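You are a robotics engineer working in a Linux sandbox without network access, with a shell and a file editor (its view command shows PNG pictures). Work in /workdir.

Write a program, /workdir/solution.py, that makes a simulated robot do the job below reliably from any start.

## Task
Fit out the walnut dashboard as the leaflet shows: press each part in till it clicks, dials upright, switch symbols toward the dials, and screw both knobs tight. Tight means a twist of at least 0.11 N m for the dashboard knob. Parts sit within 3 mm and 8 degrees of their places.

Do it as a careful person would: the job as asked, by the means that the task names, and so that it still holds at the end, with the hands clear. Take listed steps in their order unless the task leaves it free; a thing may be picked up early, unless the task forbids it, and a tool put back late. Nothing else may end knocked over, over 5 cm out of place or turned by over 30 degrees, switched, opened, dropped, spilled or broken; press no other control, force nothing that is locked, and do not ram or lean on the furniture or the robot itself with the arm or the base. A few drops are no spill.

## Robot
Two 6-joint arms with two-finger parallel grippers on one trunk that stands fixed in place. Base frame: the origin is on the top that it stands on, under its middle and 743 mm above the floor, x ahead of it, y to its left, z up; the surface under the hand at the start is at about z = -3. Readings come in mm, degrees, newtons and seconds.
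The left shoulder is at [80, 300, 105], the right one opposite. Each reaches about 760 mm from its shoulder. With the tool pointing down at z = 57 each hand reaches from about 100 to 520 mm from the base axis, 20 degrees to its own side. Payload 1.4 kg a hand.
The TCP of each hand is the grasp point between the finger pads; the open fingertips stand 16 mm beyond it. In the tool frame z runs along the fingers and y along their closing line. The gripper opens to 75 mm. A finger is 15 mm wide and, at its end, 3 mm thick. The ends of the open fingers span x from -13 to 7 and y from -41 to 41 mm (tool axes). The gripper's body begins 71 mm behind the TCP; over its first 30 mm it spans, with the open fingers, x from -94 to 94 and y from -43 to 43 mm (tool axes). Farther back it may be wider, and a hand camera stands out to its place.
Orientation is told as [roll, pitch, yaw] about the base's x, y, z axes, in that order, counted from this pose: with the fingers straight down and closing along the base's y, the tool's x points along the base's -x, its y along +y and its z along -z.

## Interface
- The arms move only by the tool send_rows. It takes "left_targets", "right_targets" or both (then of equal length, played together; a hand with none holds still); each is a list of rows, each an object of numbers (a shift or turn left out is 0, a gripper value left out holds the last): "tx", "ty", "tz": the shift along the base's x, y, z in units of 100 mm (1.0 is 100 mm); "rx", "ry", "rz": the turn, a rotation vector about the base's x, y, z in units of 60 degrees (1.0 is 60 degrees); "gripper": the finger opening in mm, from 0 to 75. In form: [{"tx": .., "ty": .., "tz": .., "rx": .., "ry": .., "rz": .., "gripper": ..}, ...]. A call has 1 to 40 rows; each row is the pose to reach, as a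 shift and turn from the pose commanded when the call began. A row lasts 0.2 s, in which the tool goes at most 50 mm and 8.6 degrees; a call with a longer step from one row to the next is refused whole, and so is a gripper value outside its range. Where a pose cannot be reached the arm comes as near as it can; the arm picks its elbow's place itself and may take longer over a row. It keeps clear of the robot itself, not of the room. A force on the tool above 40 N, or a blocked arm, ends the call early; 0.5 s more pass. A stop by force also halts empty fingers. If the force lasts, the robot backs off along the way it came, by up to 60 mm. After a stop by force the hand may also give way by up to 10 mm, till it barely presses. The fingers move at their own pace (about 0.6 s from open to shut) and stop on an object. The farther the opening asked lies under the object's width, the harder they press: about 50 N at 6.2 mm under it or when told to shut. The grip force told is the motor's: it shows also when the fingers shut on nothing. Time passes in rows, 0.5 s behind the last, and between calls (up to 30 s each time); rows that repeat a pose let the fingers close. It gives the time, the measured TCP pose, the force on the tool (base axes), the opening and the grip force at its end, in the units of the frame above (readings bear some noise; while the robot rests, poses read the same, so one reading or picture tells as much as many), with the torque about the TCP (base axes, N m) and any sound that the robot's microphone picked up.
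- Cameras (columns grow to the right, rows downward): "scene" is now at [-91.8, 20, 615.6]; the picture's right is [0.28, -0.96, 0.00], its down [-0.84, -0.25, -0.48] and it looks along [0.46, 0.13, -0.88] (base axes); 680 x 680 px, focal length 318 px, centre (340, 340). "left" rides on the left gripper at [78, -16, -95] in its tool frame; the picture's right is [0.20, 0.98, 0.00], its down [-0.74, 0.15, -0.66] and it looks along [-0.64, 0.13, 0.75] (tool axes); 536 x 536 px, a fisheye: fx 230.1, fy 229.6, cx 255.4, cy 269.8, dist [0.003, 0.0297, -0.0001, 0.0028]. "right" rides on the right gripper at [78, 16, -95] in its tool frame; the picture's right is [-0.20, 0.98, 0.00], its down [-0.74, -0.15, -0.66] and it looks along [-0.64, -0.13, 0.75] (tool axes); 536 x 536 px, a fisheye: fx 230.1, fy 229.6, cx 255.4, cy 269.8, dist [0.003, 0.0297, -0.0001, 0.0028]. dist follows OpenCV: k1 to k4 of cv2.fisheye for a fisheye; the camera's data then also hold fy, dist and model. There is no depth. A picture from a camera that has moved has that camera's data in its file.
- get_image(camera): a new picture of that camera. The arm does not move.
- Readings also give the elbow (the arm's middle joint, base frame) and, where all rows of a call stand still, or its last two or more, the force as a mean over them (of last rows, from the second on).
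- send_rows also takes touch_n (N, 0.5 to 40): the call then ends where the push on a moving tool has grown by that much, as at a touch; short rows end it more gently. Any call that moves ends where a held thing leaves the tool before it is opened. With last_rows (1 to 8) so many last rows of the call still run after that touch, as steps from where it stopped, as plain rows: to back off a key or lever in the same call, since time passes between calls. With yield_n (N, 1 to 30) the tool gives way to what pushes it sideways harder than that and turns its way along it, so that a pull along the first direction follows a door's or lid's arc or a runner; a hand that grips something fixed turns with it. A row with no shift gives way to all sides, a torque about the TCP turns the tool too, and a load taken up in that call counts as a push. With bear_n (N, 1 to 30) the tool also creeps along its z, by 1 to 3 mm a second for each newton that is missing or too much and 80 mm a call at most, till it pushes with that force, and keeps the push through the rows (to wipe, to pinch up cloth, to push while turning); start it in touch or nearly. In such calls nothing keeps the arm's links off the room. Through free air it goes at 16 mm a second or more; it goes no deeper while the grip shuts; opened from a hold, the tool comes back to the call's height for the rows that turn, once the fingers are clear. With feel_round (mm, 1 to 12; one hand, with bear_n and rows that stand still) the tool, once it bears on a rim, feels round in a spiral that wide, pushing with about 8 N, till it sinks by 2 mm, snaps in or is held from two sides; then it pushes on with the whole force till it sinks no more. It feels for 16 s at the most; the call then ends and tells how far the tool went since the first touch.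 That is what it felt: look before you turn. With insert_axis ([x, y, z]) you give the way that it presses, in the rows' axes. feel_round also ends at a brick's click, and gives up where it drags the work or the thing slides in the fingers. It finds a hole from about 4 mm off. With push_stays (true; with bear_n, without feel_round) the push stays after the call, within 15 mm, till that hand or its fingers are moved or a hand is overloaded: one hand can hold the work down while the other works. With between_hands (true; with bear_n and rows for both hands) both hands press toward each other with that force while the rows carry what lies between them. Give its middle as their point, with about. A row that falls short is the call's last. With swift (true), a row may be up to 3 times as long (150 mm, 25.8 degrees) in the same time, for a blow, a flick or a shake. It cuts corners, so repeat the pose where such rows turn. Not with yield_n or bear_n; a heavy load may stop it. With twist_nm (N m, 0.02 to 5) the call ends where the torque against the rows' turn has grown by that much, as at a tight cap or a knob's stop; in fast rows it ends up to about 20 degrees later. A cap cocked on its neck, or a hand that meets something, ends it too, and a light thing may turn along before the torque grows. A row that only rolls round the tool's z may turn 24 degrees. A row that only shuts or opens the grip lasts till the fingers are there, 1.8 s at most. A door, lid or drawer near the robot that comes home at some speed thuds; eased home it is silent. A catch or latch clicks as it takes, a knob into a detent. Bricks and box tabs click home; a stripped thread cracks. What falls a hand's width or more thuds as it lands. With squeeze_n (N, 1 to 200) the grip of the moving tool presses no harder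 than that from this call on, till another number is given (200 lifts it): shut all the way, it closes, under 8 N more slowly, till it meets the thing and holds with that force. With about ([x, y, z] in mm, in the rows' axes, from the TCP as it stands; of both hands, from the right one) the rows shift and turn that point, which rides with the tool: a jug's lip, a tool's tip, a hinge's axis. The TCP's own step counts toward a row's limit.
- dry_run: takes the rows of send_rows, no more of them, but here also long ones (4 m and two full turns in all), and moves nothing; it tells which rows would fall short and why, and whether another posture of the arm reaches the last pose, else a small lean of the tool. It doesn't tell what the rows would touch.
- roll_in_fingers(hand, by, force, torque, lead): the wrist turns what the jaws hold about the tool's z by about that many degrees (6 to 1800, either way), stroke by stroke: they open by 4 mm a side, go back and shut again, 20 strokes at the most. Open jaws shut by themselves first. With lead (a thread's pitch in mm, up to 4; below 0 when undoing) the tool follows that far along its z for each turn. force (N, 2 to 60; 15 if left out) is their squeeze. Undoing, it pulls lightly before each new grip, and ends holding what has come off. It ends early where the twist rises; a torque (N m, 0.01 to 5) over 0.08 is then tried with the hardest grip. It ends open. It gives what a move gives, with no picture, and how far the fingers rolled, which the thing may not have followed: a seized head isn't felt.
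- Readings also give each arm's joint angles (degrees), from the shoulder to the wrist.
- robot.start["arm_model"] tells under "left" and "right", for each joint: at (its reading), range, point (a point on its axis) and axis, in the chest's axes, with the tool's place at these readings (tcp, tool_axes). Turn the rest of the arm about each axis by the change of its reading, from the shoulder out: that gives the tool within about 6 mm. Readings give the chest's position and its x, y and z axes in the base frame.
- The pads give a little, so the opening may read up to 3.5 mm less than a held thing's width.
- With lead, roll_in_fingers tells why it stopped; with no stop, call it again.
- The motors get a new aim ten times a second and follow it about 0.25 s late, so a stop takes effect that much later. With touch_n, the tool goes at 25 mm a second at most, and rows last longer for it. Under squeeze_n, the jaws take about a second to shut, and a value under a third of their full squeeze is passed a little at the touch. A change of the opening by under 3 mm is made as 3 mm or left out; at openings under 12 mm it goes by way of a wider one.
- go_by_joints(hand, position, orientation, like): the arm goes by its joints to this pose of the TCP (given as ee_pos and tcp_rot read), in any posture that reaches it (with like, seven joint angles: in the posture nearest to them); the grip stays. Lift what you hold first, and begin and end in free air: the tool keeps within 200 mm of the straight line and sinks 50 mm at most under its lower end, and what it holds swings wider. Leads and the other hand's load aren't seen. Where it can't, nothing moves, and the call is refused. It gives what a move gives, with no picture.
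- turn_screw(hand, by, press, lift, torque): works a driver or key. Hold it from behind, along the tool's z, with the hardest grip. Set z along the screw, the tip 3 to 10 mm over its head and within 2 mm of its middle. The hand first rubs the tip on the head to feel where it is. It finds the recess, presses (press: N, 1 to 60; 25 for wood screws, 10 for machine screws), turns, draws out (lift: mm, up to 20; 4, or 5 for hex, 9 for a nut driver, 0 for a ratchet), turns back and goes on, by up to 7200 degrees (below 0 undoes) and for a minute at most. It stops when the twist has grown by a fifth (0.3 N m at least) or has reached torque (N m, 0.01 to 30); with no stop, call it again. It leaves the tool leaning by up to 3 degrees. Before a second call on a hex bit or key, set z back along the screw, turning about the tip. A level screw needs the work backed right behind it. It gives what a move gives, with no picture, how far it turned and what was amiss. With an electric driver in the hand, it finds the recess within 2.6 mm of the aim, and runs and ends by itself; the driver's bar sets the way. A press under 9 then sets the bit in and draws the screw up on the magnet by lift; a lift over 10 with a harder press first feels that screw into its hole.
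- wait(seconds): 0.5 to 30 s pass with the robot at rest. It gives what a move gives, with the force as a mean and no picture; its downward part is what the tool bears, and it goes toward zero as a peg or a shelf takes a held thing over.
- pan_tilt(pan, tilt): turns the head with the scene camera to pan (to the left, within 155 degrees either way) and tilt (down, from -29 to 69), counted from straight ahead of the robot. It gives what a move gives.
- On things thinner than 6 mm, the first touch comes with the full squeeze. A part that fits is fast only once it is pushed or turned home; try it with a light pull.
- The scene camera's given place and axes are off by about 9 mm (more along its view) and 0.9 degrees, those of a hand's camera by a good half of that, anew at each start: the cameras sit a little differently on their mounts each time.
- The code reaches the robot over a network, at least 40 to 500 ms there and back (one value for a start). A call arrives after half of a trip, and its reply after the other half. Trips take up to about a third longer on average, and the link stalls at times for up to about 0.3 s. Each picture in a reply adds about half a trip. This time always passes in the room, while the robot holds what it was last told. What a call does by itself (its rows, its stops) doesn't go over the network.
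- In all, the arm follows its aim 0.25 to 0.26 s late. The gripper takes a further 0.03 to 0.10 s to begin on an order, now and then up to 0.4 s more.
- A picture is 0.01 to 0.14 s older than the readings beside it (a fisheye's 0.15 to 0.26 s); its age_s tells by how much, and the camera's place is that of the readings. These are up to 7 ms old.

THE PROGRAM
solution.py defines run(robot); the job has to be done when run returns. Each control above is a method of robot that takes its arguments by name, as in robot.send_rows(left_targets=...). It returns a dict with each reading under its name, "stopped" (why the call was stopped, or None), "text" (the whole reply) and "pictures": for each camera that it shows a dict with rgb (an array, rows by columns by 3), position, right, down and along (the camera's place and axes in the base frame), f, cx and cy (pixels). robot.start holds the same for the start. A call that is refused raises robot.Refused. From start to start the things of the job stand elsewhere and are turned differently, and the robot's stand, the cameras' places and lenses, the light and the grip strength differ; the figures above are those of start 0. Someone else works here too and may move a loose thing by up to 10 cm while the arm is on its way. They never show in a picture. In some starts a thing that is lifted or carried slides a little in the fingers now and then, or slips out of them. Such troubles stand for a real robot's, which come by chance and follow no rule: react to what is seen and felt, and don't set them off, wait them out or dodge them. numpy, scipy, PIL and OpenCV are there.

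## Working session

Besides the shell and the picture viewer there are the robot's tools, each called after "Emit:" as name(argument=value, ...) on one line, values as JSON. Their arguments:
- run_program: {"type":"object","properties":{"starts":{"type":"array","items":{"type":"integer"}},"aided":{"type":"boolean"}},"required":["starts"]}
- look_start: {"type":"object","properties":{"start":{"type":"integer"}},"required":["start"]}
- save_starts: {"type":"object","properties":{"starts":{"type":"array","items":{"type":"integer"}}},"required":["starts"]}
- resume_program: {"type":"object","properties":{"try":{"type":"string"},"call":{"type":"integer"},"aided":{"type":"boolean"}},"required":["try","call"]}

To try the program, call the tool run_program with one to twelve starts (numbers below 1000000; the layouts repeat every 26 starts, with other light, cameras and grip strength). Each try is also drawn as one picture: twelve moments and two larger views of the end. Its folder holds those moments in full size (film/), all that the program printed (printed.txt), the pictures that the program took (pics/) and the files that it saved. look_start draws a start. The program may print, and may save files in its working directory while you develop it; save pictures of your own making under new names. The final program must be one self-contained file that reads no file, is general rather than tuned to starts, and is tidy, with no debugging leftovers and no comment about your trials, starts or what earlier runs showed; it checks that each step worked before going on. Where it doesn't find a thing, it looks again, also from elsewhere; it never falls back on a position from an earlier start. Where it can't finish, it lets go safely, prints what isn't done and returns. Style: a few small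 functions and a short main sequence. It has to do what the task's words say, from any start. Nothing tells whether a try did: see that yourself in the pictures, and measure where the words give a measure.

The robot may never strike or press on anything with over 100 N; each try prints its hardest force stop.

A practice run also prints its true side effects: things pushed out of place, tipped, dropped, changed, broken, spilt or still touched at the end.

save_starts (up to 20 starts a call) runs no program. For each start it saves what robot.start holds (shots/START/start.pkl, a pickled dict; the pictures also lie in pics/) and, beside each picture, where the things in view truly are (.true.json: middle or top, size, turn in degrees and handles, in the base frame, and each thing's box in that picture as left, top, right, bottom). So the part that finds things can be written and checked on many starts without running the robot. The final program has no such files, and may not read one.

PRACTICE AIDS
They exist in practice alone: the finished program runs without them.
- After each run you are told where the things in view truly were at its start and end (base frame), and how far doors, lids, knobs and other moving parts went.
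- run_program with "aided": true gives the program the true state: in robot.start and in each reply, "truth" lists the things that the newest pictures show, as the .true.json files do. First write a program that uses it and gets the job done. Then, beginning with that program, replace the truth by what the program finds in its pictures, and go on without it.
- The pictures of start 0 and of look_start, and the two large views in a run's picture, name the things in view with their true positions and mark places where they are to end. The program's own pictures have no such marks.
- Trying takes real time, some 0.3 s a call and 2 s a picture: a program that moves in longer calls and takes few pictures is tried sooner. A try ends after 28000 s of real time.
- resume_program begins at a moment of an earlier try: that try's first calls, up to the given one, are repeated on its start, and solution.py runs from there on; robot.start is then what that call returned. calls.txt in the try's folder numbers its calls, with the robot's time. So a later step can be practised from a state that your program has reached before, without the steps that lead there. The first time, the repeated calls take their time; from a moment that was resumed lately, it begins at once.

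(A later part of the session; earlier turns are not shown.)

```bash
cd /workdir/dev; cat src/60_cell.py src/70_planning.py
```

```text
# ---------------------------------------------------------------- the workplace

class Cell:
    """The two arms and what is known of the things around them."""

    def __init__(self, robot):
        self.robot = robot
        self.arms = [Arm(robot, "left"), Arm(robot, "right")]
        self.random = np.random.default_rng(0)
        self.panel = shift(320, 0, PANEL_HEIGHT - 4) @ turn(Z, -90 * DEG)  # where the search for it begins
        self.leaflet = None
        self.sightings = {arm: [] for arm in self.arms}
        self.parts = []

    @property
    def table(self):
        return self.panel[2, 3] - PANEL_HEIGHT

    def ground(self, point):
        """The place under a point, on the panel or on the table."""
        over_panel = (abs(carry(inv(self.panel), point)[:2]) < PANEL_HALF).all()
        return np.r_[point[:2], self.table + PANEL_HEIGHT * over_panel]

    def bench(self, step):
        """A grid over the table round the dashboard."""
        return carry(self.panel @ shift(z=-PANEL_HEIGHT), plane(*(np.arange(-half, half + 1, step) for half in BENCH_HALF)))

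    def screens(self):
        """The big things, which hide what is behind them; wide bounds till they are found."""
        posts = [arm.boxes()[0] for arm in self.arms] + [Box(turn(Y, -12 * DEG) @ shift(z=300), (40, 40, 300), 30)]
        if self.leaflet is None:
            return [Box(shift(320, 0, 40), (140, 480, 55)), Box(shift(690, 0, 140), (200, 520, 140)), *posts]
        sheet = self.leaflet @ turn(X, -LEAFLET_LEAN) @ shift(0, 4, LEAFLET_LENGTH / 2)
        return [Box(self.panel @ shift(z=-PANEL_HEIGHT / 2), (*PANEL_HALF, PANEL_HEIGHT / 2 - 0.5)),
                Box(self.panel @ shift(z=6 - PANEL_HEIGHT), (PANEL_HALF[0] + 12, PANEL_HALF[1] + 3, 6)),
                Box(sheet, (LEAFLET_HALF, 4, LEAFLET_LENGTH / 2)), *posts]

    def fixtures(self):
        """What stands on the table for good: the dashboard, the leaflet, the shoulders and the head's post."""
        boxes = self.screens() + [Box(shift(z=self.table + 20), (60, 60, 20), 60)]
        if self.leaflet is not None:
            boxes += [Box(self.leaflet @ shift(0, 92, 6), (LEAFLET_HALF + 4, 100, 6)),
                      Box(self.leaflet @ shift(0, 130, 50), (LEAFLET_HALF, 65, 50))]
            boxes += [Box(self.panel @ shift(*stud, 0), (9, 9, STUD_HEIGHT), 9) for stud in STUDS]
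        return boxes

    def feet(self):
        return [Box(shift(*arm.true_base()[:2, 3], self.table), (45, 112, 3)) for arm in self.arms]

    def placed(self):
        return [part for part in self.parts if part.pose is not None and all(part is not arm.held for arm in self.arms)]

    def other(self, arm):
        return self.arms[arm is self.arms[0]]

    def part_boxes(self, without=None):
        return [part.box() for part in self.placed() if part is not without]

    def obstacles(self, arm, without=None, now=False):
        """All that the arm has to keep clear of, but the table; now, or once an idle other arm is at rest."""
        other, boxes = self.other(arm), self.fixtures() + self.feet() + self.part_boxes(without)
        return boxes + other.boxes(other.q if now or other.held else other.rest)[1:]

    def gaps(self, arm, q, boxes, width, at_work=False):
        """The arm's room: to the boxes, to the table and to itself.

        On the move only a third of its height counts, as loose things may have been shifted under it.
        At work its load is left out, and a margin is kept that shrinks toward the fingertips.
        """
        centres, radii = arm.balls(q, width, not at_work)
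        radii = radii + at_work * np.clip(radii / 3, 1.5, 4)
        height = (centres[..., 2] - radii).min(-1) - self.table
        return np.stack([clearance(centres, radii, boxes), height / (1 if at_work else 3), arm.self_gap(q)], -1)

    def route(self, arm, goal, width):
        """Joint stations of a short clear way to the goal, or None."""
        boxes = self.obstacles(arm, now=True)
        ends = np.array([arm.q, goal])
        end_gaps, end_places = self.gaps(arm, ends, boxes, width), arm.balls(ends, width)[0]

        def clear(a, b, step=0):
            """From tight ends the room has to grow along the way; less steeply, the longer the search has lasted."""
            q = np.linspace(a, b, int(abs(b - a).max() / (2 * DEG)) + 3)
            away = norm(arm.balls(q, width)[0][:, None] - end_places, axis=-1).max(-1, keepdims=True)
            return (self.gaps(arm, q, boxes, width) > np.minimum(20, (end_gaps - 2 + away / (10 + step / 40)).min(1))).all()

        if clear(*ends):
            return [goal]
        trees = [[[end]] for end in ends]
        lowest = np.maximum(LOW + 4 * DEG, [-9, -9, STRETCHED + 4 * DEG, -9, -9, -9])
        for step in range(2000):
            own, opposite = trees[step % 2], trees[1 - step % 2]
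            path = own[int(len(own) * self.random.uniform() ** 2)]
            stray = self.random.normal([0, -0.4, -0.3, 0.3, 0, 0], 0.5) * self.random.uniform(0, min(0.1 + step / 100, 0.8))
            via = np.clip(path[-1] + stray + self.random.uniform(0, 0.4) ** 2 * (opposite[0][0] - path[-1]), lowest, HIGH - 4 * DEG)
            if clear(path[-1], via, step):
                own.append([*path, via])
                nearest = min(opposite, key=lambda path: norm(path[-1] - via))
                if clear(via, nearest[-1], step):
                    way = own[-1] + nearest[::-1]
                    return way[-2::-1] if step % 2 else way[1:]
        return None

    def travel(self, arm, goal, gripper=None):
        """Take the arm to joint angles by a clear way, an idle other arm out of it."""
        other = self.other(arm)
        if goal is not arm.rest and not other.held and abs(other.q - other.rest).max() > 5 * DEG:
            self.travel(other, other.rest)
        stations = np.isfinite(goal).all() and self.route(arm, goal, arm.width if gripper is None else gripper)
        if not stations:
            raise Setback("no clear way")
        arm.sweep(stations, gripper)

    def snap(self, arm):
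        picture = self.robot.get_image(camera=arm.name)["pictures"][arm.name]
        arm.follow(camera_pose(picture) @ inv(arm.mount))
        other = self.other(arm)
        links = arm.boxes()[:2] + other.boxes()[:3 if other.held else 4]
        return View(arm, picture["rgb"], links + (self.screens() if self.leaflet is not None else []),
                    [arm, other] if other.held else [arm])

    def viewpoints(self, arm, target, distances, least_pitch=110 * DEG, count=6000):
        """Clear postures that show the target, with the camera's offset from it in each."""
        q = self.random.uniform(LOW, HIGH, (count, 6))
        q[:, 0] = np.arctan2(*(target - arm.base[:3, 3])[1::-1]) + self.random.uniform(-0.6, 0.6, count)
        q[:, 1:4] = self.random.uniform(least_pitch, 215 * DEG, (count, 1)) / 3
        cameras = chain(arm.base, q)[-1] @ arm.true_mount()
        sight = self.random.uniform([-0.4, -0.65, 1], [0.4, -0.25, 1], (count, 3))
        sight *= (self.random.uniform(*distances, count) / norm(sight, axis=1))[:, None]
        offsets = -np.einsum("nij,nj->ni", cameras[:, :3, :3], sight)
        cameras[:, :3, 3] = target + offsets
        q = arm.joints(cameras @ inv(arm.true_mount()), 4 * DEG)
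        keep = np.isfinite(q[:, 0]) & (offsets[:, 2] > 0.4 * norm(offsets, axis=1))
        for box in self.screens() if self.leaflet is not None else []:
            keep &= ~box.blocks(target + [0, 0, 2], target + offsets)
        keep[keep] = self.gaps(arm, q[keep], self.obstacles(arm), OPEN).min(1) > 20
        return q[keep], offsets[keep]

    def look_from(self, arm, postures, costs):
        """A picture from the cheapest of the postures that can be got to."""
        for i in np.argsort(costs)[:3]:
            try:
                self.travel(arm, postures[i], OPEN)
            except Setback:
                continue
            return self.snap(arm)
        return None

    def look_at(self, target, distances, earlier):
        """A picture of a place from above, unlike the earlier views, by the arm that gets the better one."""
        options = []
        for arm in self.arms:
            q, offsets = self.viewpoints(arm, target, distances)
            if len(q):
                far = norm(offsets, axis=1)
                costs = far / distances[0] - 3 * offsets[:, 2] / far + 0.15 * abs(q - arm.q).max(1)
                costs += sum(2 * np.exp(-norm(target + offsets - view.camera[:3, 3], axis=1) / 70) for view in earlier)
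                options.append((arm, q, costs + norm(target - arm.base[:3, 3]) / 500))
        return self.look_from(*min(options, key=lambda option: option[2].min())) if options else None


# ---------------------------------------------------------------- calibration

def named_labels(cell, view, known):
    """The name plates in a view and their pixels. known: the panel's place is good to some millimetres."""
    points = find_labels(view, cell.panel, (260, 120) if known else (520, 220))
    misses = norm(points[:, None] - LABELS, axis=-1)
    names = np.where(misses.min(1) < 8, misses.argmin(1), -1) if known else name_labels(points)
    return LABELS[names[names >= 0]], view.project(carry(cell.panel, points[names >= 0]))


def sight_labels(cell, view, known):
    plates, pixels = named_labels(cell, view, known)
    if len(plates) >= 3:
        cell.sightings[view.arm].append((view.q + view.arm.sag(view.q), plates, pixels))
    return len(plates) >= 3


def adjust(cell):
    """Fit the panel's pose and both arms' errors to all plates seen so far."""
    def misfit(values):
        cell.panel = shift(*values[:3]) @ turn(Z, values[3] * DEG)
        misses = [0.5 * values[4:], [(values[2] - PANEL_HEIGHT + 4) / 10]]
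        for arm, errors in zip(cell.arms, values[4:].reshape(2, -1)):
            arm.errors = errors * ERROR_SPREAD
            if cell.sightings[arm]:
                q, plates, pixels = zip(*cell.sightings[arm])
                panels = inv(chain(arm.true_base(), q + arm.errors[:6])[-1] @ arm.true_mount()) @ cell.panel
                misses.append(arm.lens.project(np.vstack(list(map(carry, panels, plates)))) - np.vstack(pixels))
        return np.concatenate([np.ravel(miss) for miss in misses])

    start = np.r_[cell.panel[:3, 3], np.arctan2(*cell.panel[1::-1, 0]) / DEG,
                  np.ravel([arm.errors / ERROR_SPREAD for arm in cell.arms])]
    return misfit(optimize.least_squares(misfit, start, loss="soft_l1", max_nfev=60).x)


def calibrate(cell, arm, count):
    """Learn the arm's errors from that many sightings of the panel in unlike postures. Gives the new views."""
    views = []
    while len(cell.sightings[arm]) < count:
        if len(views) > 3 * count:
            raise Setback("the dashboard was not found")
        done = len(cell.sightings[arm])
        nearest = np.clip(carry(inv(cell.panel), arm.base[:3, 3])[0], -70, 70)
        target = carry(cell.panel, [nearest + cell.random.uniform(-60, 60), -25, 0])
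        q, offsets = cell.viewpoints(arm, target, (200, 260) if done < 2 else (130, 270))
        steep = offsets[:, 2] / norm(offsets, axis=1)
        novelty = np.min([norm((q - view.q) * [2, 2, 2, 1.5, 1.5, 0.7], axis=1) for view in views] or [0 * steep], 0)
        view = cell.look_from(arm, q, 0.15 * abs(q - arm.q).max(1) - novelty - (30 if done < 2 else 2) * steep)
        views.append(view or cell.snap(arm))
        if view and sight_labels(cell, view, done >= 4):
            adjust(cell)
    return views


def find_leaflet(cell, views):
    """The pose of the leaflet's lower edge, from its drawings; None if the views don't show it."""
    page = plane(np.arange(-200, 201, 8), np.arange(15, 276, 8))
    inside = [Box(shift(x, y) @ turn(Z, slant * DEG), (width / 2, height / 2, 99)).distance(page)
              for x, y, width, height, slant in DRAWINGS]
    ink, page = np.clip(0.5 - np.min(inside, 0) / 8, 0, 1), carry(turn(X, np.pi / 2 - LEAFLET_LEAN), page)

    def pose(x, y, spin):
        return cell.panel @ shift(x, y, -PANEL_HEIGHT) @ turn(Z, spin * DEG)

    def likeness(view, points):
        seen = view.shows(points)
        blue = sample(view.rgb, view.project(points[seen]))[:, 2]
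        return -np.corrcoef(blue, ink[seen])[0, 1] * seen.mean() if seen.sum() > 50 and np.ptp(blue) else 0

    views = sorted(views, key=lambda view: view.shows(carry(pose(0, 200, 0), page)).sum())[-4:]
    found = optimize.differential_evolution(lambda values: -sum(likeness(view, carry(pose(*values), page)) for view in views),
                                            [(-160, 160), (140, 260), (-16, 16)], maxiter=30, seed=0, polish=False)
    trace("leaflet", found.x, -found.fun)
    return pose(*found.x) if found.fun < -1.6 else None


def overlooks(cell, arm, spots):
    """Postures that look down from high up, their camera places, and which spots each would show."""
    q = cell.random.uniform(LOW + 4 * DEG, HIGH - 4 * DEG, (60000, 6))
    cameras = arm.links(q)[-1] @ arm.true_mount()
    keep = ((abs(cameras[:, 2, 3] - 360) < 70) & (cameras[:, 2, :3] @ [0, -0.34, 0.94] < -0.87)
            & (q[:, 2] > STRETCHED + 4 * DEG) & (abs(q[:, 0]) < 95 * DEG) & (q[:, 1] > -45 * DEG))
    keep[keep] = cell.gaps(arm, q[keep], cell.obstacles(arm), OPEN).min(1) > 40
    q, cameras = q[keep][:500], cameras[keep][:500]
    field, screens = open_field(arm.lens, [(inv(arm.true_mount()), OPEN)]), cell.screens()
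    covers = sample(field, arm.lens.project(carry(inv(cameras), spots)), cv2.INTER_NEAREST) > 0
    for seen, eye in zip(covers, cameras[:, :3, 3]):
        seen &= (norm(spots - eye, axis=1) < SIGHT) & ~np.any([box.blocks(eye, spots) for box in screens], 0)
    return q, cameras[:, :3, 3], covers & (spots[:, 1] * arm.side > -60)


def peer(cell, spots):
    """Close pictures that show these spots, one by one from the dashboard outward."""
    spots = spots[np.argsort(cell.screens()[0].distance(spots))]
    for _ in range(12):
        view = len(spots) and cell.look_at(spots[0], (170, 320), [])
        spots = spots[norm(spots - spots[:1], axis=1) > 45]
        if view:
            spots = spots[~view.covers(spots)]
            yield view


def survey(cell):
    """Pictures from high up of all the table within reach, and the spots that they show less than twice."""
    spots = cell.bench(20).reshape(-1, 3) + [0, 0, 3]
    reach = np.min([norm((spots - arm.base[:3, 3])[:, :2], axis=1) for arm in cell.arms], 0)
    spots = spots[(reach < 650) & (np.min([box.distance(spots) for box in cell.fixtures() + cell.feet()], 0) > 15)]
    need, views = np.full(len(spots), 2), []
    for arm in cell.arms[::-1]:
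        q, eyes, covers = overlooks(cell, arm, spots)
        for _ in range(12):
            gain = covers @ np.maximum(need, 0) ** 2
            view = gain.max(initial=0) > 54 and cell.look_from(arm, q, -gain / (6 + abs(q - arm.q).max(1)))
            if view:
                views.append(view)
                sight_labels(cell, view, True)
                need = need - view.covers(spots)
                covers[norm(eyes - view.camera[:3, 3], axis=1) < 100] = False
        greys = [sample(view.rgb, view.project(spots[view.shows(spots)])) for view in views if view.arm is arm]
        arm.grey = np.median(np.vstack(greys), 0).astype(np.float32) if greys else arm.grey
    adjust(cell)
    return [view.place() for view in views], spots[need > 0]


# ---------------------------------------------------------------- choosing grasps

GRIP_HEIGHT = {DIAL: 4.5, VENT: 4.5, LAMP: 5.5, SWITCH: 3.5, LIGHTER: 7.0, KNOB: 17.0}
FIT_LEAN = {DIAL: 41, VENT: 41, LAMP: 53, SWITCH: 25, LIGHTER: 25, KNOB: 25}  # degrees, of the hand over a hole
STANDOFF, PLAY = 35.0, 16.0  # how far off the hand stops first; how much wider than the part it opens
HOVER, DIP = 5.0, 10.0  # a part's height over its hole before it goes in; how deep it must go to stay
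SHOVE = 48.0  # how far a part is pushed out of a corner at a time
SLACK, AWKWARD = 20.0, 6.5  # how far short of room poses are still rated in a corner; the cost where no margin is left

# A part's next move. grasp: the tool's pose in the part's frame; widths: what the grip may then read;
# goal: the part's pose to be, or None for any free spot.
Move = collections.namedtuple("Move", "arm grasp opening widths goal home")


def regular_move(arm, grasp, width, goal, home):
    return Move(arm, grasp, min(width + PLAY, OPEN), (width - 4, width + 2), goal, home)


def grasps_of(shape):
    """The ways to hold a shape: tool poses in its frame, widths, and whether it can be fitted from them."""
    spin, pitch = DEG * grid(range(0, 360, 90 if shape.oblong else 15), range(-180, 180, 4)).T
    pinch = DOWN @ shift(*-PINCH)
    by_head = shift(z=GRIP_HEIGHT[shape]) @ turn(Z, spin) @ turn(Y, pitch) @ pinch
    by_stem = shift(z=shape.bottom + 6 - GRIP_HEIGHT[shape]) @ by_head
    by_ends = shift(*shape.middle) @ turn(Z, pitch) @ turn(X, spin) @ pinch
    low, endwise = abs(pitch) > 120 * DEG, abs(np.sin(spin)) > 0.999
    longer = 2 * (shape.oblong or 0) * abs(np.cos(spin))
    widths = np.r_[2 * shape.half[0] + longer[~low], 2 * shape.r[2] + longer[low], [2 * shape.half[2]] * endwise.sum()]
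    fitting = np.zeros(len(widths), bool)
    fitting[:(~low).sum()] = abs(pitch[~low]) < FIT_LEAN[shape] * DEG
    return np.concatenate([by_head[~low], by_stem[low], by_ends[endwise]]), widths, fitting


def backed_off(tools, distance=STANDOFF):
    """Where the hand stands before it closes in on a part, and after it has let go."""
    way = np.array([0, 0, 0.5]) - 0.5 * tools[..., :3, 2]
    return shift(*np.moveaxis(distance * way, -1, 0)) @ tools


def entry(shape):
    """How far over its seat a part first meets its hole or stud."""
    return STUD_HEIGHT if shape is KNOB else -shape.bottom


def hand_costs(cell, arm, part, tools, openings, usable=True, slack=0.0):
    """How awkward each tool pose is for the arm, with the fingers that far open; infinite where it won't do.

    With slack, that much of the margins may be used up.
    """
    costs = np.full(tools.shape[:-2], np.inf)
    usable = usable & (tools[..., 2, 2] < -0.3) & (abs(tools[..., 2, 1]) < 0.3 + slack)
    tools, openings = tools[usable], np.broadcast_to(np.minimum(np.round(openings), OPEN), costs.shape)[usable]
    q, q_off = arm.joints(tools), arm.joints(backed_off(tools))
    gaps, boxes = np.where(np.isfinite(q[:, 0] + q_off[:, 0]), np.inf, -slack), cell.obstacles(arm, part)
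    barred = np.zeros(len(q))
    for opening, angles in itertools.product(np.unique(openings), (q, q_off)):
        left = (gaps > -slack) & (openings == opening)
        room = cell.gaps(arm, angles[left], boxes, opening, at_work=True)
        gaps[left] = np.minimum(gaps[left], room.min(1) - slack * (room[:, 1] < 0))
        barred[left] += np.maximum(0, -room[:, 2])
    limit = np.c_[q - LOW, HIGH - q, (q[:, 2] - STRETCHED) / 4].min(1) / DEG
    again = sum(2 * np.exp(-norm((tools - tool) * [1.5, 1.5, 1.5, 0.01], axis=(1, 2))) for tool in part.mishaps)
    posture = 1 + tools[:, 2, 2] + 3 * abs(tools[:, 2, 1]) + 0.1 * abs(q[:, 5]) + 0.1 * abs(q[:, 2] - 100 * DEG)
    costs[usable] = np.where(gaps > -slack, posture + np.exp(-gaps / 3) + 3 * barred + 2 / limit + again, np.inf)
    return costs


def free_spots(cell, part, rests, count):
    """Random resting poses of the part on bare table."""
    spots = cell.bench(15)[5:-5, 5:-5].reshape(-1, 3)
    room = np.min([box.distance(spots) for box in cell.obstacles(cell.arms[0], part)], 0)
    reach = np.array([norm((spots - arm.base[:3, 3])[:, :2], axis=1) for arm in cell.arms])
    liking = (room > part.shape.half[1] + 14) * (abs(reach.min(0) - 335) < 165) * (1 + 5 * (reach.max(0) < 560))
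    spots = cell.random.choice(spots, count, p=liking / liking.sum())
    return shift(*spots.T) @ turn(Z, cell.random.uniform(-np.pi, np.pi, count)) @ cell.random.choice(rests, count)


def cheapest(cell, arms, rate, low, high):
    """By ever narrower random search: the least cost that rate(arm, values) gives, with its arm and its other results."""
    results = []
    for arm in 3 * arms:
        values = cell.random.uniform(low, high, (4000, len(low)))
        for spread in 0.1 / 1.25 ** np.arange(12):
            costs, *others = rate(arm, *values.T)
            best = np.argsort(costs)[:np.clip(np.isfinite(costs).sum(), 1, 10)]
            results.append((costs[best[0]], arm, *(each[best[0]] for each in others)))
            values = np.clip(cell.random.normal(values[np.resize(best, 300)], spread * np.subtract(high, low)), low, high)
    return min(results, key=lambda result: result[0])


def slanted(spin, pitch, roll):
    return turn(Z, spin * DEG) @ turn(Y, pitch * DEG) @ turn(X, roll * DEG) @ DOWN


def plan_pinch(cell, part, pose):
    """The cost and the move to pinch a part anyhow, so as to bring it to open table."""
    centre, outline = carry(pose, part.shape.middle), carry(pose, part.shape.edges[::7])

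    def rate(arm, x, y, z, spin, pitch, roll):
        tools = shift(*centre) @ turn(Z, spin * DEG) @ shift(x, y, z) @ slanted(0, pitch, roll) @ shift(*-PINCH)
        openings = 4 * np.ceil(abs(carry(inv(tools), outline)[..., 1]).max(1) / 2 + 1.2)
        costs = hand_costs(cell, arm, part, tools, openings, openings < OPEN, SLACK)
        return costs + openings / 20 + (abs(x) + abs(y) / 2 + z) / 8, tools, openings

    highest = outline[:, 2].max() - centre[2] - 4.5
    cost, arm, tool, opening = cheapest(cell, cell.arms, rate, (-7, -20, 0, -200, -66, -25), (7, 20, highest, 200, 66, 25))
    return cost, Move(arm, inv(pose) @ tool, opening, (8, OPEN), None, False)


def plan_shove(cell, arm, part, heading):
    """The cost, the tool poses and the outcome of shoving a part with the held one, at that angle to the panel."""
    frame = shift(*cell.ground(part.centre()) - cell.panel[:3, 3]) @ cell.panel @ turn(Z, heading * DEG)
    goal, boxes = shift(*SHOVE * frame[:3, 0]) @ part.pose, cell.obstacles(arm, part)
    if clearance(carry(goal, part.shape.edges), np.zeros(1), boxes) < -2:
        return np.inf, None, None
    shape = arm.held.shape
    stem, tip = carry(arm.hold, shape.edges[shape.edges[:, 2] < shape.middle[2]][::11]), carry(arm.hold, [0, 0, shape.bottom])
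    outline = carry(inv(frame) @ part.pose, part.shape.edges)
    behind, highest = outline[:, 0].min() - shape.r[2], max(outline[:, 2].max() - 12, 5)

    def rate(_, run_up, y, z, *angles):
        share = np.array([[0], [0.5], [1]])
        tools = (frame @ shift(behind + share * SHOVE + (share - 1) * run_up, y)
                 @ slanted(*(angles[i] + share * angles[i + 3] for i in range(3))) @ shift(*-tip))
        tools[..., 2, 3] += frame[2, 3] + z - carry(tools, stem)[..., 2].min(-1)
        free = np.minimum(clearance(carry(tools, stem), np.zeros(1), boxes), part.box().distance(carry(tools[0], stem)).min(1)) > 2
        return hand_costs(cell, arm, part, tools, arm.width, free, SLACK).max(0) + abs(y) / 5, tools.swapaxes(0, 1)

    cost, _, tools = cheapest(cell, [arm], rate, (2, -6, 4, -200, -55, -40, -25, -20, -20), (20, 6, highest, 200, 55, 40, 25, 20, 20))
    return (cost + min(plan_pinch(cell, part, goal)[0], 50) / 2 if cost < AWKWARD else np.inf), tools, goal


def plan(cell, part, wielder=None):
    """The part's next move, straight home or by way of the table; None if the fingers cannot get round it.

    With a wielder, home is that arm's hand, the stem straight out beyond the fingertips.
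    """
    grasps, widths, fitting = grasps_of(part.shape)
    keyed = part.shape in (DIAL, SWITCH)
    homes = cell.panel @ shift(*part.place) @ turn(Z, np.arange(0, 1 if keyed else 360, 15) * DEG)

    def costs(poses, usable=True):
        return np.array([hand_costs(cell, arm, part, poses[:, None] @ grasps, widths + PLAY, usable) for arm in cell.arms])

    take, fit = costs(part.pose[None]), costs(shift(z=entry(part.shape) - DIP) @ homes, fitting)
    fit += np.maximum(0, 6 * grasps[:, 2, 0] - 0.5)  # leaning this way, the part's head hides its stem from the camera
    if part.shape is KNOB:  # the hand needs room for its strokes
        fit = ndimage.maximum_filter1d(fit, 5, 1, mode="wrap")
        fit += np.isinf(ndimage.maximum_filter1d(fit, 9, 1, mode="wrap")) / 2
    if wielder:
        homes = part.pose[None]
        fit = np.where([[fitting & (arm is wielder)] for arm in cell.arms], 12 * abs(grasps[:, 2, 0]) + widths / 50, np.inf)
    if not np.isfinite(fit.min()):
        raise Setback("no way to fit it")
    unread = np.inf if keyed and part.pose[2, 2] < 0.9 else 0  # its face is read once it stands
    goals, total = homes, take + fit + unread
    if total.min() > 4:
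        rests = [rest for rest in part.shape.rests if rest[2, 2] > (0.9 if part.pose[2, 2] > 0.9 else -0.5)]
        spots = free_spots(cell, part, rests, 200)
        put, onward = costs(spots), fit
        for _ in range(3):
            remaining = (put + onward.min(1, keepdims=True)).min((0, 2))
            onward = np.concatenate([fit, put + 2.5 + remaining[:, None]], 1)
        goals, total = np.concatenate([homes, spots]), np.concatenate([total, take + onward[:, len(homes):]], 1)
    if total.min() > 14:
        cost, move = plan_pinch(cell, part, part.pose)
        trace("pinch", part, cost, move.arm.name)
        return move if cost < AWKWARD + len(part.mishaps) else None
    arm, goal, best = np.unravel_index(total.argmin(), total.shape)
    trace("plan", part, cell.arms[arm].name, total.min(), widths[best], lean(part.pose @ grasps[best]), lean(goals[goal] @ grasps[best]), goals[goal])
    return regular_move(cell.arms[arm], grasps[best], widths[best], goals[goal], goal < len(homes))
```

```bash
cd /workdir/dev; cat src/80_skills.py src/90_main.py; cat harness.py
```

```text
# ---------------------------------------------------------------- taking and putting down

SQUEEZE = 40.0  # N


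def search_table(cell, wanted):
    """Look over the whole table and set the poses of all loose parts anew; look closer till all are found."""
    def spot_on_table(rests=slice(None)):
        spot_parts(cell, views, cell.parts, standing_out(views, cell.bench(4) + [0, 0, 10], cell.part_boxes()), rests)

    views, doubtful = survey(cell)
    loose = {part: part.pose for part in cell.parts if not part.done}
    for part in loose:
        part.pose = None
    spot_on_table(slice(1))
    spot_on_table()
    if wanted.pose is None and wanted.carried:
        spot_parts(cell, views, [wanted], carry(cell.panel, grid(range(-224, 225, 32), range(-80, 81, 32), [10])))
    closer = peer(cell, doubtful)
    while any(part.pose is None for part in loose) and (view := next(closer, None)):
        views.append(view)
        spot_on_table()
    trace("survey", [part.name for part in cell.parts if part.pose is None], keep=views)
    for part, pose in loose.items():
        if part.pose is None:
            part.pose = pose


def inspect(cell, part):
    """Look at the part from close by and set its exact pose."""
    views, place = [], cell.ground(part.centre())
    for _ in range(4):
        view = cell.look_at(place + [0, 0, 12], (130, 280), views)
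        if view is None:
            continue
        views.append(view)
        score, pose = locate(views[-2:], part, place, part.shape.rests, 28, cell.part_boxes(part))
        trace("inspect", part, score, pose, views=views)
        standing = pose[2, 2] > 0.9
        if score > 0.38:
            part.pose, clear = facing(views, part.shape, pose) if standing and part.shape in (DIAL, SWITCH) else (pose, 1)
            trace("facing", part, clear, part.pose) if clear != 1 else 0
            place[:2] = part.centre()[:2]
            if clear > 0.5 and (len(views) > 1 or standing and score > 0.55 and part.shape is not LAMP):
                return
        elif len(views) > 1 and score < 0.25:
            break
    part.decoys.append(place)
    part.pose = None
    raise Setback("it is not where it was seen")


def pick(cell, part, move):
    """Close in on the part under the hand's camera, grip it and lift it."""
    arm, grasp, pose = move.arm, move.grasp, part.pose
    views, boxes = [], cell.part_boxes(part)
    cell.travel(arm, arm.joints(backed_off(pose @ grasp)), move.opening)
    for station, reaches in ((backed_off, (8, 6, 4, 3, 2, 2)), (lambda tool: backed_off(tool, 7), (4, 3, 2, 2))):
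        arm.approach(station(pose @ grasp), PINCH, (1.5, 3))
        views.append(cell.snap(arm))
        spread = np.array([3, 3, 1, 0, 0, 0.02 * (pose[2, 2] < 0.9)]) / len(views) ** 2
        pose, share = refine(views, part.shape, pose, spread, boxes=boxes, reaches=reaches)
        trace("before", part, share, pose, views=views, change=pose @ inv(part.pose))
        if share < 0.2 and views[-1].shows(carry(pose, part.shape.facets), boxes).mean() > 0.5:
            arm.line(backed_off(part.pose @ grasp))
            raise Setback("it has moved")
    miss = arm.approach(pose @ grasp, PINCH, (0.8, 1))
    arm.grip(0, squeeze_n=SQUEEZE)
    trace("grip", part, miss, arm.width, move.widths[1] - 2)
    if not move.widths[0] < arm.width < move.widths[1]:
        arm.grip(move.opening)
        arm.line(backed_off(pose @ grasp))
        raise Setback("the fingers missed it")
    slid = carry(inv(arm.tool()) @ pose @ grasp, PINCH) - PINCH
    slid[1] = -carry(inv(grasp), part.shape.middle)[1]
    arm.held, arm.hold, part.carried = part, shift(*slid) @ inv(grasp), True
    arm.line(backed_off(pose @ grasp))


def let_go(arm):
    arm.held.pose, arm.held = arm.tool() @ arm.hold, None
    arm.grip(arm.width + PLAY)
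    arm.line(backed_off(arm.aimed()))


def put_down(cell, arm, goal):
    tool = goal @ inv(arm.hold)
    cell.travel(arm, arm.joints(backed_off(tool), 0))
    arm.approach(shift(z=8) @ tool, PINCH, (3, 3))
    height = arm.lower(shift(z=-5) @ tool, PINCH, 4)
    trace("put", arm.held, height - 5, (arm.tool() - tool)[:3, 3])
    let_go(arm)


def set_aside(cell, arm):
    """Put what the hand holds on the table, however it lies in the fingers."""
    spots = free_spots(cell, arm.held, arm.held.shape.rests, 3000)
    costs = hand_costs(cell, arm, arm.held, shift(z=3) @ spots @ inv(arm.hold), arm.width + PLAY, slack=1) - spots[:, 2, 2]
    if not np.isfinite(costs.min()):
        raise Setback("no place to put it")
    put_down(cell, arm, spots[costs.argmin()])


def fetch(cell, part, move):
    """Make the move. True if the part is then in the hand, False if it has been put down to be taken anew."""
    pick(cell, part, move)
    if move.goal is None:
        set_aside(cell, move.arm)
    elif not move.home:
        put_down(cell, move.arm, move.goal)
    return move.home


def shove(cell, part):
    """Push a part out of its corner, with another loose part as a longer finger."""
    arm = min(cell.arms, key=lambda arm: norm(arm.base[:3, 3] - part.centre()))
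    loose = [other for other in cell.placed() if not other.done and other is not part and other.shape.bottom < 0]
    if not loose:
        raise Setback("no way to take it")
    pusher = max(loose, key=lambda other: (other.shape is LIGHTER, other.shape is LAMP))
    inspect(cell, pusher)
    move = plan(cell, pusher, arm)
    if move is None:
        raise Setback("nothing to push it with")
    if not fetch(cell, pusher, move):
        return
    options = [plan_shove(cell, arm, part, heading) for heading in grid(range(0, 360, 90), (-8, 0, 8)).sum(1)]
    cost, tools, goal = min(options, key=lambda option: option[0])
    trace("shove", part, pusher.name, np.array([option[0] for option in options]))
    if not np.isfinite(cost):
        raise Setback("no way to push it")
    cell.travel(arm, arm.joints(backed_off(tools[0])))
    arm.approach(backed_off(tools[0]), PINCH, (2, 3))
    for tool in tools:
        arm.line(tool, 6)
        trace("push", part, (tool - arm.tool())[:3, 3], arm.force, cell.gaps(arm, arm.joints(tool), cell.obstacles(arm, part), arm.width, True), arm.joints(tool) / DEG)
    part.pose = shift(*(arm.tool() - tools[-1])[:2, 3]) @ goal
    arm.line(backed_off(arm.aimed()))
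    put_down(cell, arm, move.goal)


# ---------------------------------------------------------------- fitting

PRESS = 34.0  # N, the hardest push
PROUD = 1.5  # how far a part stands out of its seat till it is pressed home
IN_HAND = np.array([2, 0.7, 2, 0.01, 0.1, 0.01])  # the spread of a held part's pose, in the tool's axes
TIGHT, KNOB_PITCH, KNOB_SEAT = 0.11, 1.0, 4.0  # N m; mm a turn; the height of the nut under a knob


def register(cell, view):
    """Correct a view's place by the name plates that it shows."""
    plates, pixels = named_labels(cell, view, True)
    spread, frame = np.array([1, 1, 1, 0.2 * DEG, 0.2 * DEG, 0.2 * DEG]), shift(*view.tool[:3, 3])

    def misfit(values):
        view.place(frame @ nudge(values * spread) @ inv(frame))
        return np.r_[np.ravel(view.project(carry(cell.panel, plates)) - pixels) / 0.5, values]

    values = optimize.least_squares(misfit, np.zeros(6), loss="soft_l1").x
    misfit(values)
    trace("register", view.arm.name, len(plates), values)
    return view


def watch(cell, arm):
    """Bring the other hand's camera to where it sees the held part from the side; gives the arms that see it."""
    helper, tool = cell.other(arm), arm.tool()
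    target = carry(tool @ arm.hold, [0, 0, arm.held.shape.bottom + 5])
    q, offsets = cell.viewpoints(helper, target, (140, 300), 60 * DEG, 20000)
    far = norm(offsets, axis=1)
    rays = offsets / far[:, None]
    centres, radii = arm.balls(arm.q, arm.width, laden=False)
    along = np.maximum(rays @ (centres - target).T, 0)
    hidden = (norm(centres - target - along[..., None] * rays[:, None], axis=-1) < radii + 0.1 * along).any(1)
    good = ~hidden & (cell.gaps(helper, q, arm.boxes(), OPEN)[:, 0] > 35)
    costs = far / 100 + 3 * abs(rays[:, 2] - 0.5) - 2 * abs(rays @ tool[:3, 1])
    trace("watch", good.sum(), costs[good].min(initial=99))
    return [arm, helper] if cell.look_from(helper, q[good], costs[good]) else [arm]


def measure_hold(cell, arm, watchers):
    """Set the held part's pose in the hand. Gives the arm's error at this place, as a correction of tool poses."""
    views = [register(cell, cell.snap(watcher)) for watcher in watchers]
    part, tool, boxes = arm.held, views[0].tool, cell.part_boxes()
    x, z, angle = grid((0, -3, 3), (0, -3, 3), (0, -8, 8, -16, 16, -24, 24)).T
    guesses = tool @ shift(x, -arm.hold[1, 3], z) @ shift(*PINCH) @ turn(Y, angle * DEG) @ shift(*-PINCH) @ arm.hold
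    likely = [0, *np.argsort(-agreement(views, part, guesses, 0, boxes))[:5]]
    poses, shares = map(np.array, zip(*(refine(views, part.shape, guess, IN_HAND, tool, boxes) for guess in guesses[likely])))
    best = np.argmax(agreement(views, part, poses, 0, boxes) + 0.7 * shares - 0.03 * np.sign(likely))
    trace("hold", arm.held, shares[best], poses[best], views=views, change=inv(tool) @ poses[best] @ inv(arm.hold), keep=guesses[0])
    arm.hold = inv(tool) @ poses[best]
    return arm.tool() @ inv(tool)


def is_caught(arm):
    """Whether the held part stays put when the hand pulls lightly to either side."""
    aim, places = arm.aimed(), []
    for side in (-7, 7, 0):
        arm.line(aim @ shift(y=side))
        places.append(carry(arm.tool(), PINCH))
    trace("caught", arm.held, norm(places[1] - places[0]))
    return norm(places[1] - places[0]) < 7


def insert(cell, arm, seat):
    """Bring the held part into its hole or onto its stud. Gives where the arm finds the seat."""
    shape = arm.held.shape
    mouth, foot = shift(z=entry(shape)) @ seat, [0, 0, shape.bottom]
    cell.travel(arm, arm.joints(backed_off(shift(z=-DIP) @ mouth @ inv(arm.hold)), 0))
    arm.approach(shift(z=2 * HOVER) @ mouth @ inv(arm.hold), carry(arm.hold, foot), (2, 3))
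    watchers = watch(cell, arm)
    for attempt, step in enumerate((0, *range(7))):
        # The search goes mostly across the closing line, where the part's place is known least well.
        aside = complex(*arm.tool()[:2, 1]) * complex(0.4 * np.sin(2 * step), 0.7 * (-1) ** step * ((step + 1) // 2))
        for height, within in ((HOVER + 1, (1, 2)), (HOVER - 2, (0.35, 1.5))):
            tool = shift(aside.real, aside.imag) @ measure_hold(cell, arm, watchers) @ mouth @ inv(arm.hold)
            if tool[2, 2] > -0.4:
                raise Setback("it has turned in the fingers")
            miss = arm.approach(shift(z=height) @ tool, carry(arm.hold, foot), within)
        depth = DIP - arm.lower(shift(z=-DIP) @ tool, carry(arm.hold, foot), 6)
        trace("peck", arm.held, attempt, miss, -depth, carry(arm.tool() @ arm.hold, foot) - carry(tool @ arm.hold, foot))
        if depth > (0.5 if shape is KNOB else 5) and (shape is not KNOB and not attempt or is_caught(arm)):
            error = measure_hold(cell, arm, watchers)
            x, y, z = (inv(error @ mouth) @ arm.tool() @ arm.hold)[:3, 3]
            trace("dipped", x, y, z)
            if (z < 1.5 and np.hypot(x, y) < 1.5) if shape is KNOB else (z < -3.5 and np.hypot(x, y) < 4.5):
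                return error @ seat
        arm.line(shift(z=2 * HOVER) @ tool)
    raise Setback("it does not go in")


def sink(cell, arm):
    """Let the held part down its hole as far as the hand has room, and let go."""
    part, tool = arm.held, arm.tool()
    depths = np.arange(0, (inv(cell.panel) @ tool @ arm.hold)[2, 3] - 3)
    room = np.isfinite(hand_costs(cell, arm, part, shift(z=-depths) @ tool, arm.width + PLAY))
    height = arm.lower(shift(z=1 - room.cumprod().sum()) @ tool, PINCH, 7)
    trace("sink", part, len(depths), room.cumprod().sum(), height)
    part.presses_left = 3
    let_go(arm)


def over_seat(cell, part, height, point, opening):
    """The handiest arm and tool pose with a point of the tool that high over the part's seat."""
    seat = cell.panel @ shift(*part.place, height)
    tools = seat @ slanted(*grid(range(0, 360, 15), range(-32, 33, 4)).T, 0) @ shift(*-point)
    costs = np.array([hand_costs(cell, arm, part, tools, opening) for arm in cell.arms])
    costs += norm((carry(tools, -TOOL - [0, 0, WRIST]) - seat[:3, 3])[:, :2], axis=1) / 30
    if not np.isfinite(costs.min()):
        raise Setback("no way to get at it")
    arm, best = np.unravel_index(costs.argmin(), costs.shape)
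    return cell.arms[arm], tools[best]


def skew(cell, dial):
    """How far a dial that lies loose in its hole is seen to be turned from upright."""
    seat, views = cell.panel @ shift(*dial.place, PROUD), []
    for _ in range(4):
        if view := cell.look_at(carry(seat, [0, 0, DIAL.top]), (130, 280), views):
            views.append(register(cell, view))
            pose, clear = facing(views, DIAL, seat)
            trace("skew", dial, clear, rotvec(pose, seat)[2] / DEG, pose, views=views)
            if clear > 0.5:
                return rotvec(pose, seat)[2]
    return 0.0


def straighten(cell, dial):
    """Turn a dial upright in its hole, as it may have turned between the fingers."""
    opening = 2 * DIAL.half[0] + PLAY / 2
    for allowed in (3, 3, 4, 6):
        angle = skew(cell, dial)
        if abs(angle) < allowed * DEG:
            return
        arm, tool = over_seat(cell, dial, DIAL.top - 1, PINCH, opening)
        cell.travel(arm, arm.joints(backed_off(tool)), opening)
        arm.approach(backed_off(tool, 12), PINCH, (1, 3))
        arm.approach(tool, PINCH, (1, 1.5))
        arm.grip(0, squeeze_n=SQUEEZE)
        pivot = cell.panel @ shift(*dial.place)
        arm.approach(pivot @ turn(Z, -np.clip(angle, -0.4, 0.4)) @ inv(pivot) @ arm.tool(), PINCH, (3, 3))
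        arm.grip(opening)
        arm.line(backed_off(arm.aimed()))
    raise Setback("it does not turn upright")


def press(cell, part):
    """Push the part home with the shut fingertips, till it clicks."""
    part.presses_left -= 1
    if part.shape is DIAL:
        straighten(cell, part)
    seat = cell.panel @ shift(*part.place)
    (arm, tool), proud = over_seat(cell, part, part.shape.top, FINGERTIP, 0), (inv(seat) @ part.pose)[2, 3]
    cell.travel(arm, arm.joints(shift(z=proud + 20) @ tool, 0), 0)
    arm.approach(shift(z=proud + 5) @ tool, FINGERTIP, (1, 3))
    clicks = arm.clicks
    for _ in range(int(proud + 120) // 7):
        miss = carry(tool, FINGERTIP) - carry(arm.tool(), FINGERTIP)
        astray = norm(miss[:2]) > 8 or miss[2] > 10 or arm.force[2] > (PRESS if miss[2] > -10 else PRESS / 2)
        if arm.clicks > clicks or astray or not arm.glide(*miss[:2] / 2, -7):
            break
    trace("press", part, arm.name, arm.clicks - clicks, miss, (arm.tool() - arm.aimed())[2, 3], arm.force)
    arm.line(shift(z=proud + 20) @ tool)
    if arm.clicks == clicks:
        raise Setback("it did not click")
    part.pose, part.done = seat, True


def twist(arm, degrees, down=0.0, **options):
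    """Turn the hand clockwise about the upright through its pinch. Gives the torque against that."""
    pivot = shift(*carry(arm.aimed(), PINCH))
    arm.line(shift(z=-down) @ pivot @ turn(Z, -degrees * DEG) @ inv(pivot) @ arm.aimed(), **options)
    return arm.reply[arm.name + "_wrist_torque"][2]


def tighten(arm, torque):
    """Turn on in small steps. True once the knob holds against that torque."""
    torques = [0]
    while min(torques[-2:]) < torque and len(torques) < 15:
        torques.append(twist(arm, 1.2))
    trace("tighten", np.array(torques) * 10)
    return min(torques[-2:]) >= torque


def stroke_ends(cell, arm, part, seat, opening):
    """The tool pose at which strokes on a knob can begin, and their length in degrees."""
    pinch, angles = carry(arm.tool(), PINCH), np.arange(-80, 81, 5)
    tools = shift(*seat[:2, 3], pinch[2]) @ turn(Z, -angles * DEG) @ shift(*-pinch) @ arm.tool()
    runs = ndimage.label(np.isfinite(hand_costs(cell, arm, part, tools, opening)) | (abs(angles) <= 20))[0]
    first, last = np.flatnonzero(runs == runs[angles == 0])[[0, -1]]
    return tools[first], angles[last] - angles[first] - 5


def screw(cell, arm, seat):
    """Run the held knob down its stud in strokes with a light grip, then draw it up with a firm one."""
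    part, opening, helper = arm.held, 2 * KNOB.half[0] + PLAY, cell.other(arm)
    cell.travel(helper, helper.rest)
    arm.lower(shift(z=-6) @ arm.tool(), PINCH, 4)
    part.pose, arm.held = cell.panel @ shift(*part.place, KNOB_SEAT), None
    start, stroke = stroke_ends(cell, arm, part, seat, opening)
    turned, seated = 0.0, False
    margins = itertools.chain((3, 3, 2.6, 2.2), itertools.repeat(1.8))  # less is asked as the fingers keep slipping
    for _ in range(13 * 360 // stroke):
        arm.grip(opening)
        arm.approach(shift(z=-KNOB_PITCH * min(turned / 360, 8)) @ start, PINCH, (1, 1.5))
        arm.grip(0, squeeze_n=50 if seated else 24)
        if abs(arm.width - 2 * KNOB.half[0]) > 4:
            break
        if seated and tighten(arm, next(margins) * TIGHT):
            part.done = True
            break
        seated = not seated and (twist(arm, stroke, 4, twist_nm=TIGHT) > TIGHT or bool(arm.reply["stopped"]))
        turned += rotvec(start, arm.tool())[2] / DEG
        trace("stroke", turned, stroke, arm.reply[arm.name + "_wrist_torque"][2], arm.width, carry(arm.tool(), PINCH) - seat[:3, 3])
    arm.grip(opening)
    arm.line(backed_off(arm.aimed()))
    if not part.done:
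        raise Setback("it did not draw tight")


# ---------------------------------------------------------------- the job

def prepare(cell):
    """Lift the hands, find the dashboard and the leaflet, and learn the arms' errors."""
    for arm in cell.arms:
        arm.resync()
        arm.line(shift(z=135 - arm.tool()[2, 3]) @ arm.tool())
    views = []
    for count in (14, 18, 22):
        views += [view for arm in cell.arms for view in calibrate(cell, arm, count)]
        cell.leaflet = find_leaflet(cell, [view.place() for view in views])
        if cell.leaflet is not None:
            return
    raise Setback("the leaflet was not found")


def advance(cell, part):
    """Bring the part one step nearer home: into its seat, or to where the hand can take it anew."""
    if part.presses_left:
        return press(cell, part)
    if part.pose is None:
        search_table(cell, part)
    if part.pose is None:
        raise Setback("it was not found")
    inspect(cell, part)
    move = plan(cell, part)
    if move is None:
        return shove(cell, part)
    if fetch(cell, part, move):
        seat = insert(cell, move.arm, move.goal)
        return screw(cell, move.arm, seat) if part.shape is KNOB else sink(cell, move.arm)


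def empty_hands(cell):
    for arm in cell.arms:
        if arm.held and arm.width < 6:
            arm.held.pose, arm.held = arm.tool() @ arm.hold, None
        elif arm.held:
            set_aside(cell, arm)


def park(cell):
    """Put down what is still held and take both hands clear."""
    for arm in 3 * cell.arms:
        with contextlib.suppress(Setback):
            empty_hands(cell)
            if abs(arm.q - arm.rest).max() > 5 * DEG:
                cell.travel(arm, arm.rest)


def fit(cell, part):
    setbacks = 0
    trace("====", part, cell=cell)
    for _ in range(20):
        try:
            empty_hands(cell)
            advance(cell, part)
        except Setback as setback:
            print(f"{part.name}: {setback}")
            trace("SETBACK", part, setback)
            part.mishaps += [arm.tool() for arm in cell.arms]
            setbacks += 1
        if part.done or setbacks == 8:
            return


def run(robot):
    cell = Cell(robot)
    parts = [Part(*job) for job in JOBS]
    cell.parts = parts + [Part(BLOCK, "wooden")]
    try:
        prepare(cell)
        for part in parts:
            fit(cell, part)
    except Setback as setback:
        print(f"Stopped: {setback}")
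    finally:
        park(cell)
        left = [part.name for part in parts if not part.done]
        print("Not done: " + ", ".join(left) if left else "The dashboard is fitted out.")


# ---- dev harness
import pickle, time, sys, types, os


class Spy:
    def __init__(self, robot):
        self._r = robot; self.start = robot.start; self.Refused = robot.Refused; self.n = 0; self.log = []; self.truth = robot.start.get('truth'); self.pics = 0; SPY[:] = [self]

    def __getattr__(self, name):
        f = getattr(self._r, name)
        def g(**k):
            self.n += 1
            r = f(**k)
            if r.get('truth'): self.truth = r['truth']
            extra = [l for l in r.get('text', '').splitlines() if name != 'get_image' and not l.startswith(('left_', 'right_', 'chest', 'head', 't:', 'truth', 'stops so far')) and 'allow a turn' not in l]
            if extra or r.get('stopped'): trace('!', name, r.get('stopped'), *[e[:260] for e in extra])
            self.pics += name == 'get_image'
            self.log.append((self.n, name, k, {a: b for a, b in r.items() if a != 'pictures'}))
            return r
        return g


class _P(pickle.Pickler):
    def persistent_id(self, o):
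        if isinstance(o, Spy): return 'robot'
        if isinstance(o, Shape): return 'class:' + o.name.upper()
        if isinstance(o, type) and globals().get(o.__name__) is o and o.__module__ == Spy.__module__: return 'class:' + o.__name__


def dump(o, path):
    with open(path, 'wb') as f: _P(f).dump(o)


def undump(path, robot=None):
    class U(pickle.Unpickler):
        def persistent_load(self, i): return robot if i == 'robot' else globals()[i[6:]]
    with open(path, 'rb') as f: return U(f).load()
np.set_printoptions(suppress=True, precision=2, linewidth=200)

CELL = []; SPY = []


lean = lambda T: int(np.degrees(np.arctan2(-T[2, 0], -T[2, 2])))


def trace(tag, *a, views=None, change=None, keep=None, cell=None):
    if cell: CELL[:] = [cell]; dump(cell, f'c{SPY[0].n:04d}.pkl')
    out = []; part = None; pose = None
    for x in a:
        if isinstance(x, Part): part = x; out.append(x.name)
        elif np.shape(x) == (4, 4):
            c = carry(x, part.shape.middle); pose = x
            out.append(f'{c.round(1)} tilt {np.degrees(np.arccos(np.clip(x[2, 2], -1, 1))):.0f}')
        elif isinstance(x, (float, np.floating)): out.append(f'{x:.2f}')
        elif isinstance(x, np.ndarray): out.append(str(x.round(1)))
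        else: out.append(str(x))
    if change is not None:
        p = PINCH if tag == 'hold' else c
        out.append(f'moved {(carry(change, p) - p).round(1)} {(rotvec(change, np.eye(4)) / DEG).round(1)}')
    n = SPY[0].n if SPY else 0
    if views or keep is not None:
        os.makedirs('tr', exist_ok=True)
        small = lambda V: [dict(rgb=v.rgb, field=v.field, arm=v.arm.name, q=v.q, tool=v.tool, camera=v.camera, screens=v.screens) for v in V]
        dump((n, tag, part and part.shape, part and part.colour, pose, small(views or keep), keep if views else None, SPY[0].truth if SPY else None), f'tr/{n:04d}_{tag}.pkl')
    with open('trace.txt', 'a') as f: print(n, tag, ' '.join(' '.join(out).split()).replace('[ ', '['), file=f)


def revive(path, robot):
    cell = undump(path, robot); cell.robot = robot
    for a in cell.arms: a.robot = robot; a.note(robot.start)
    return cell


def look_away(robot):
    robot.pan_tilt(pan=150, tilt=-25); robot.get_image(camera='scene')
```

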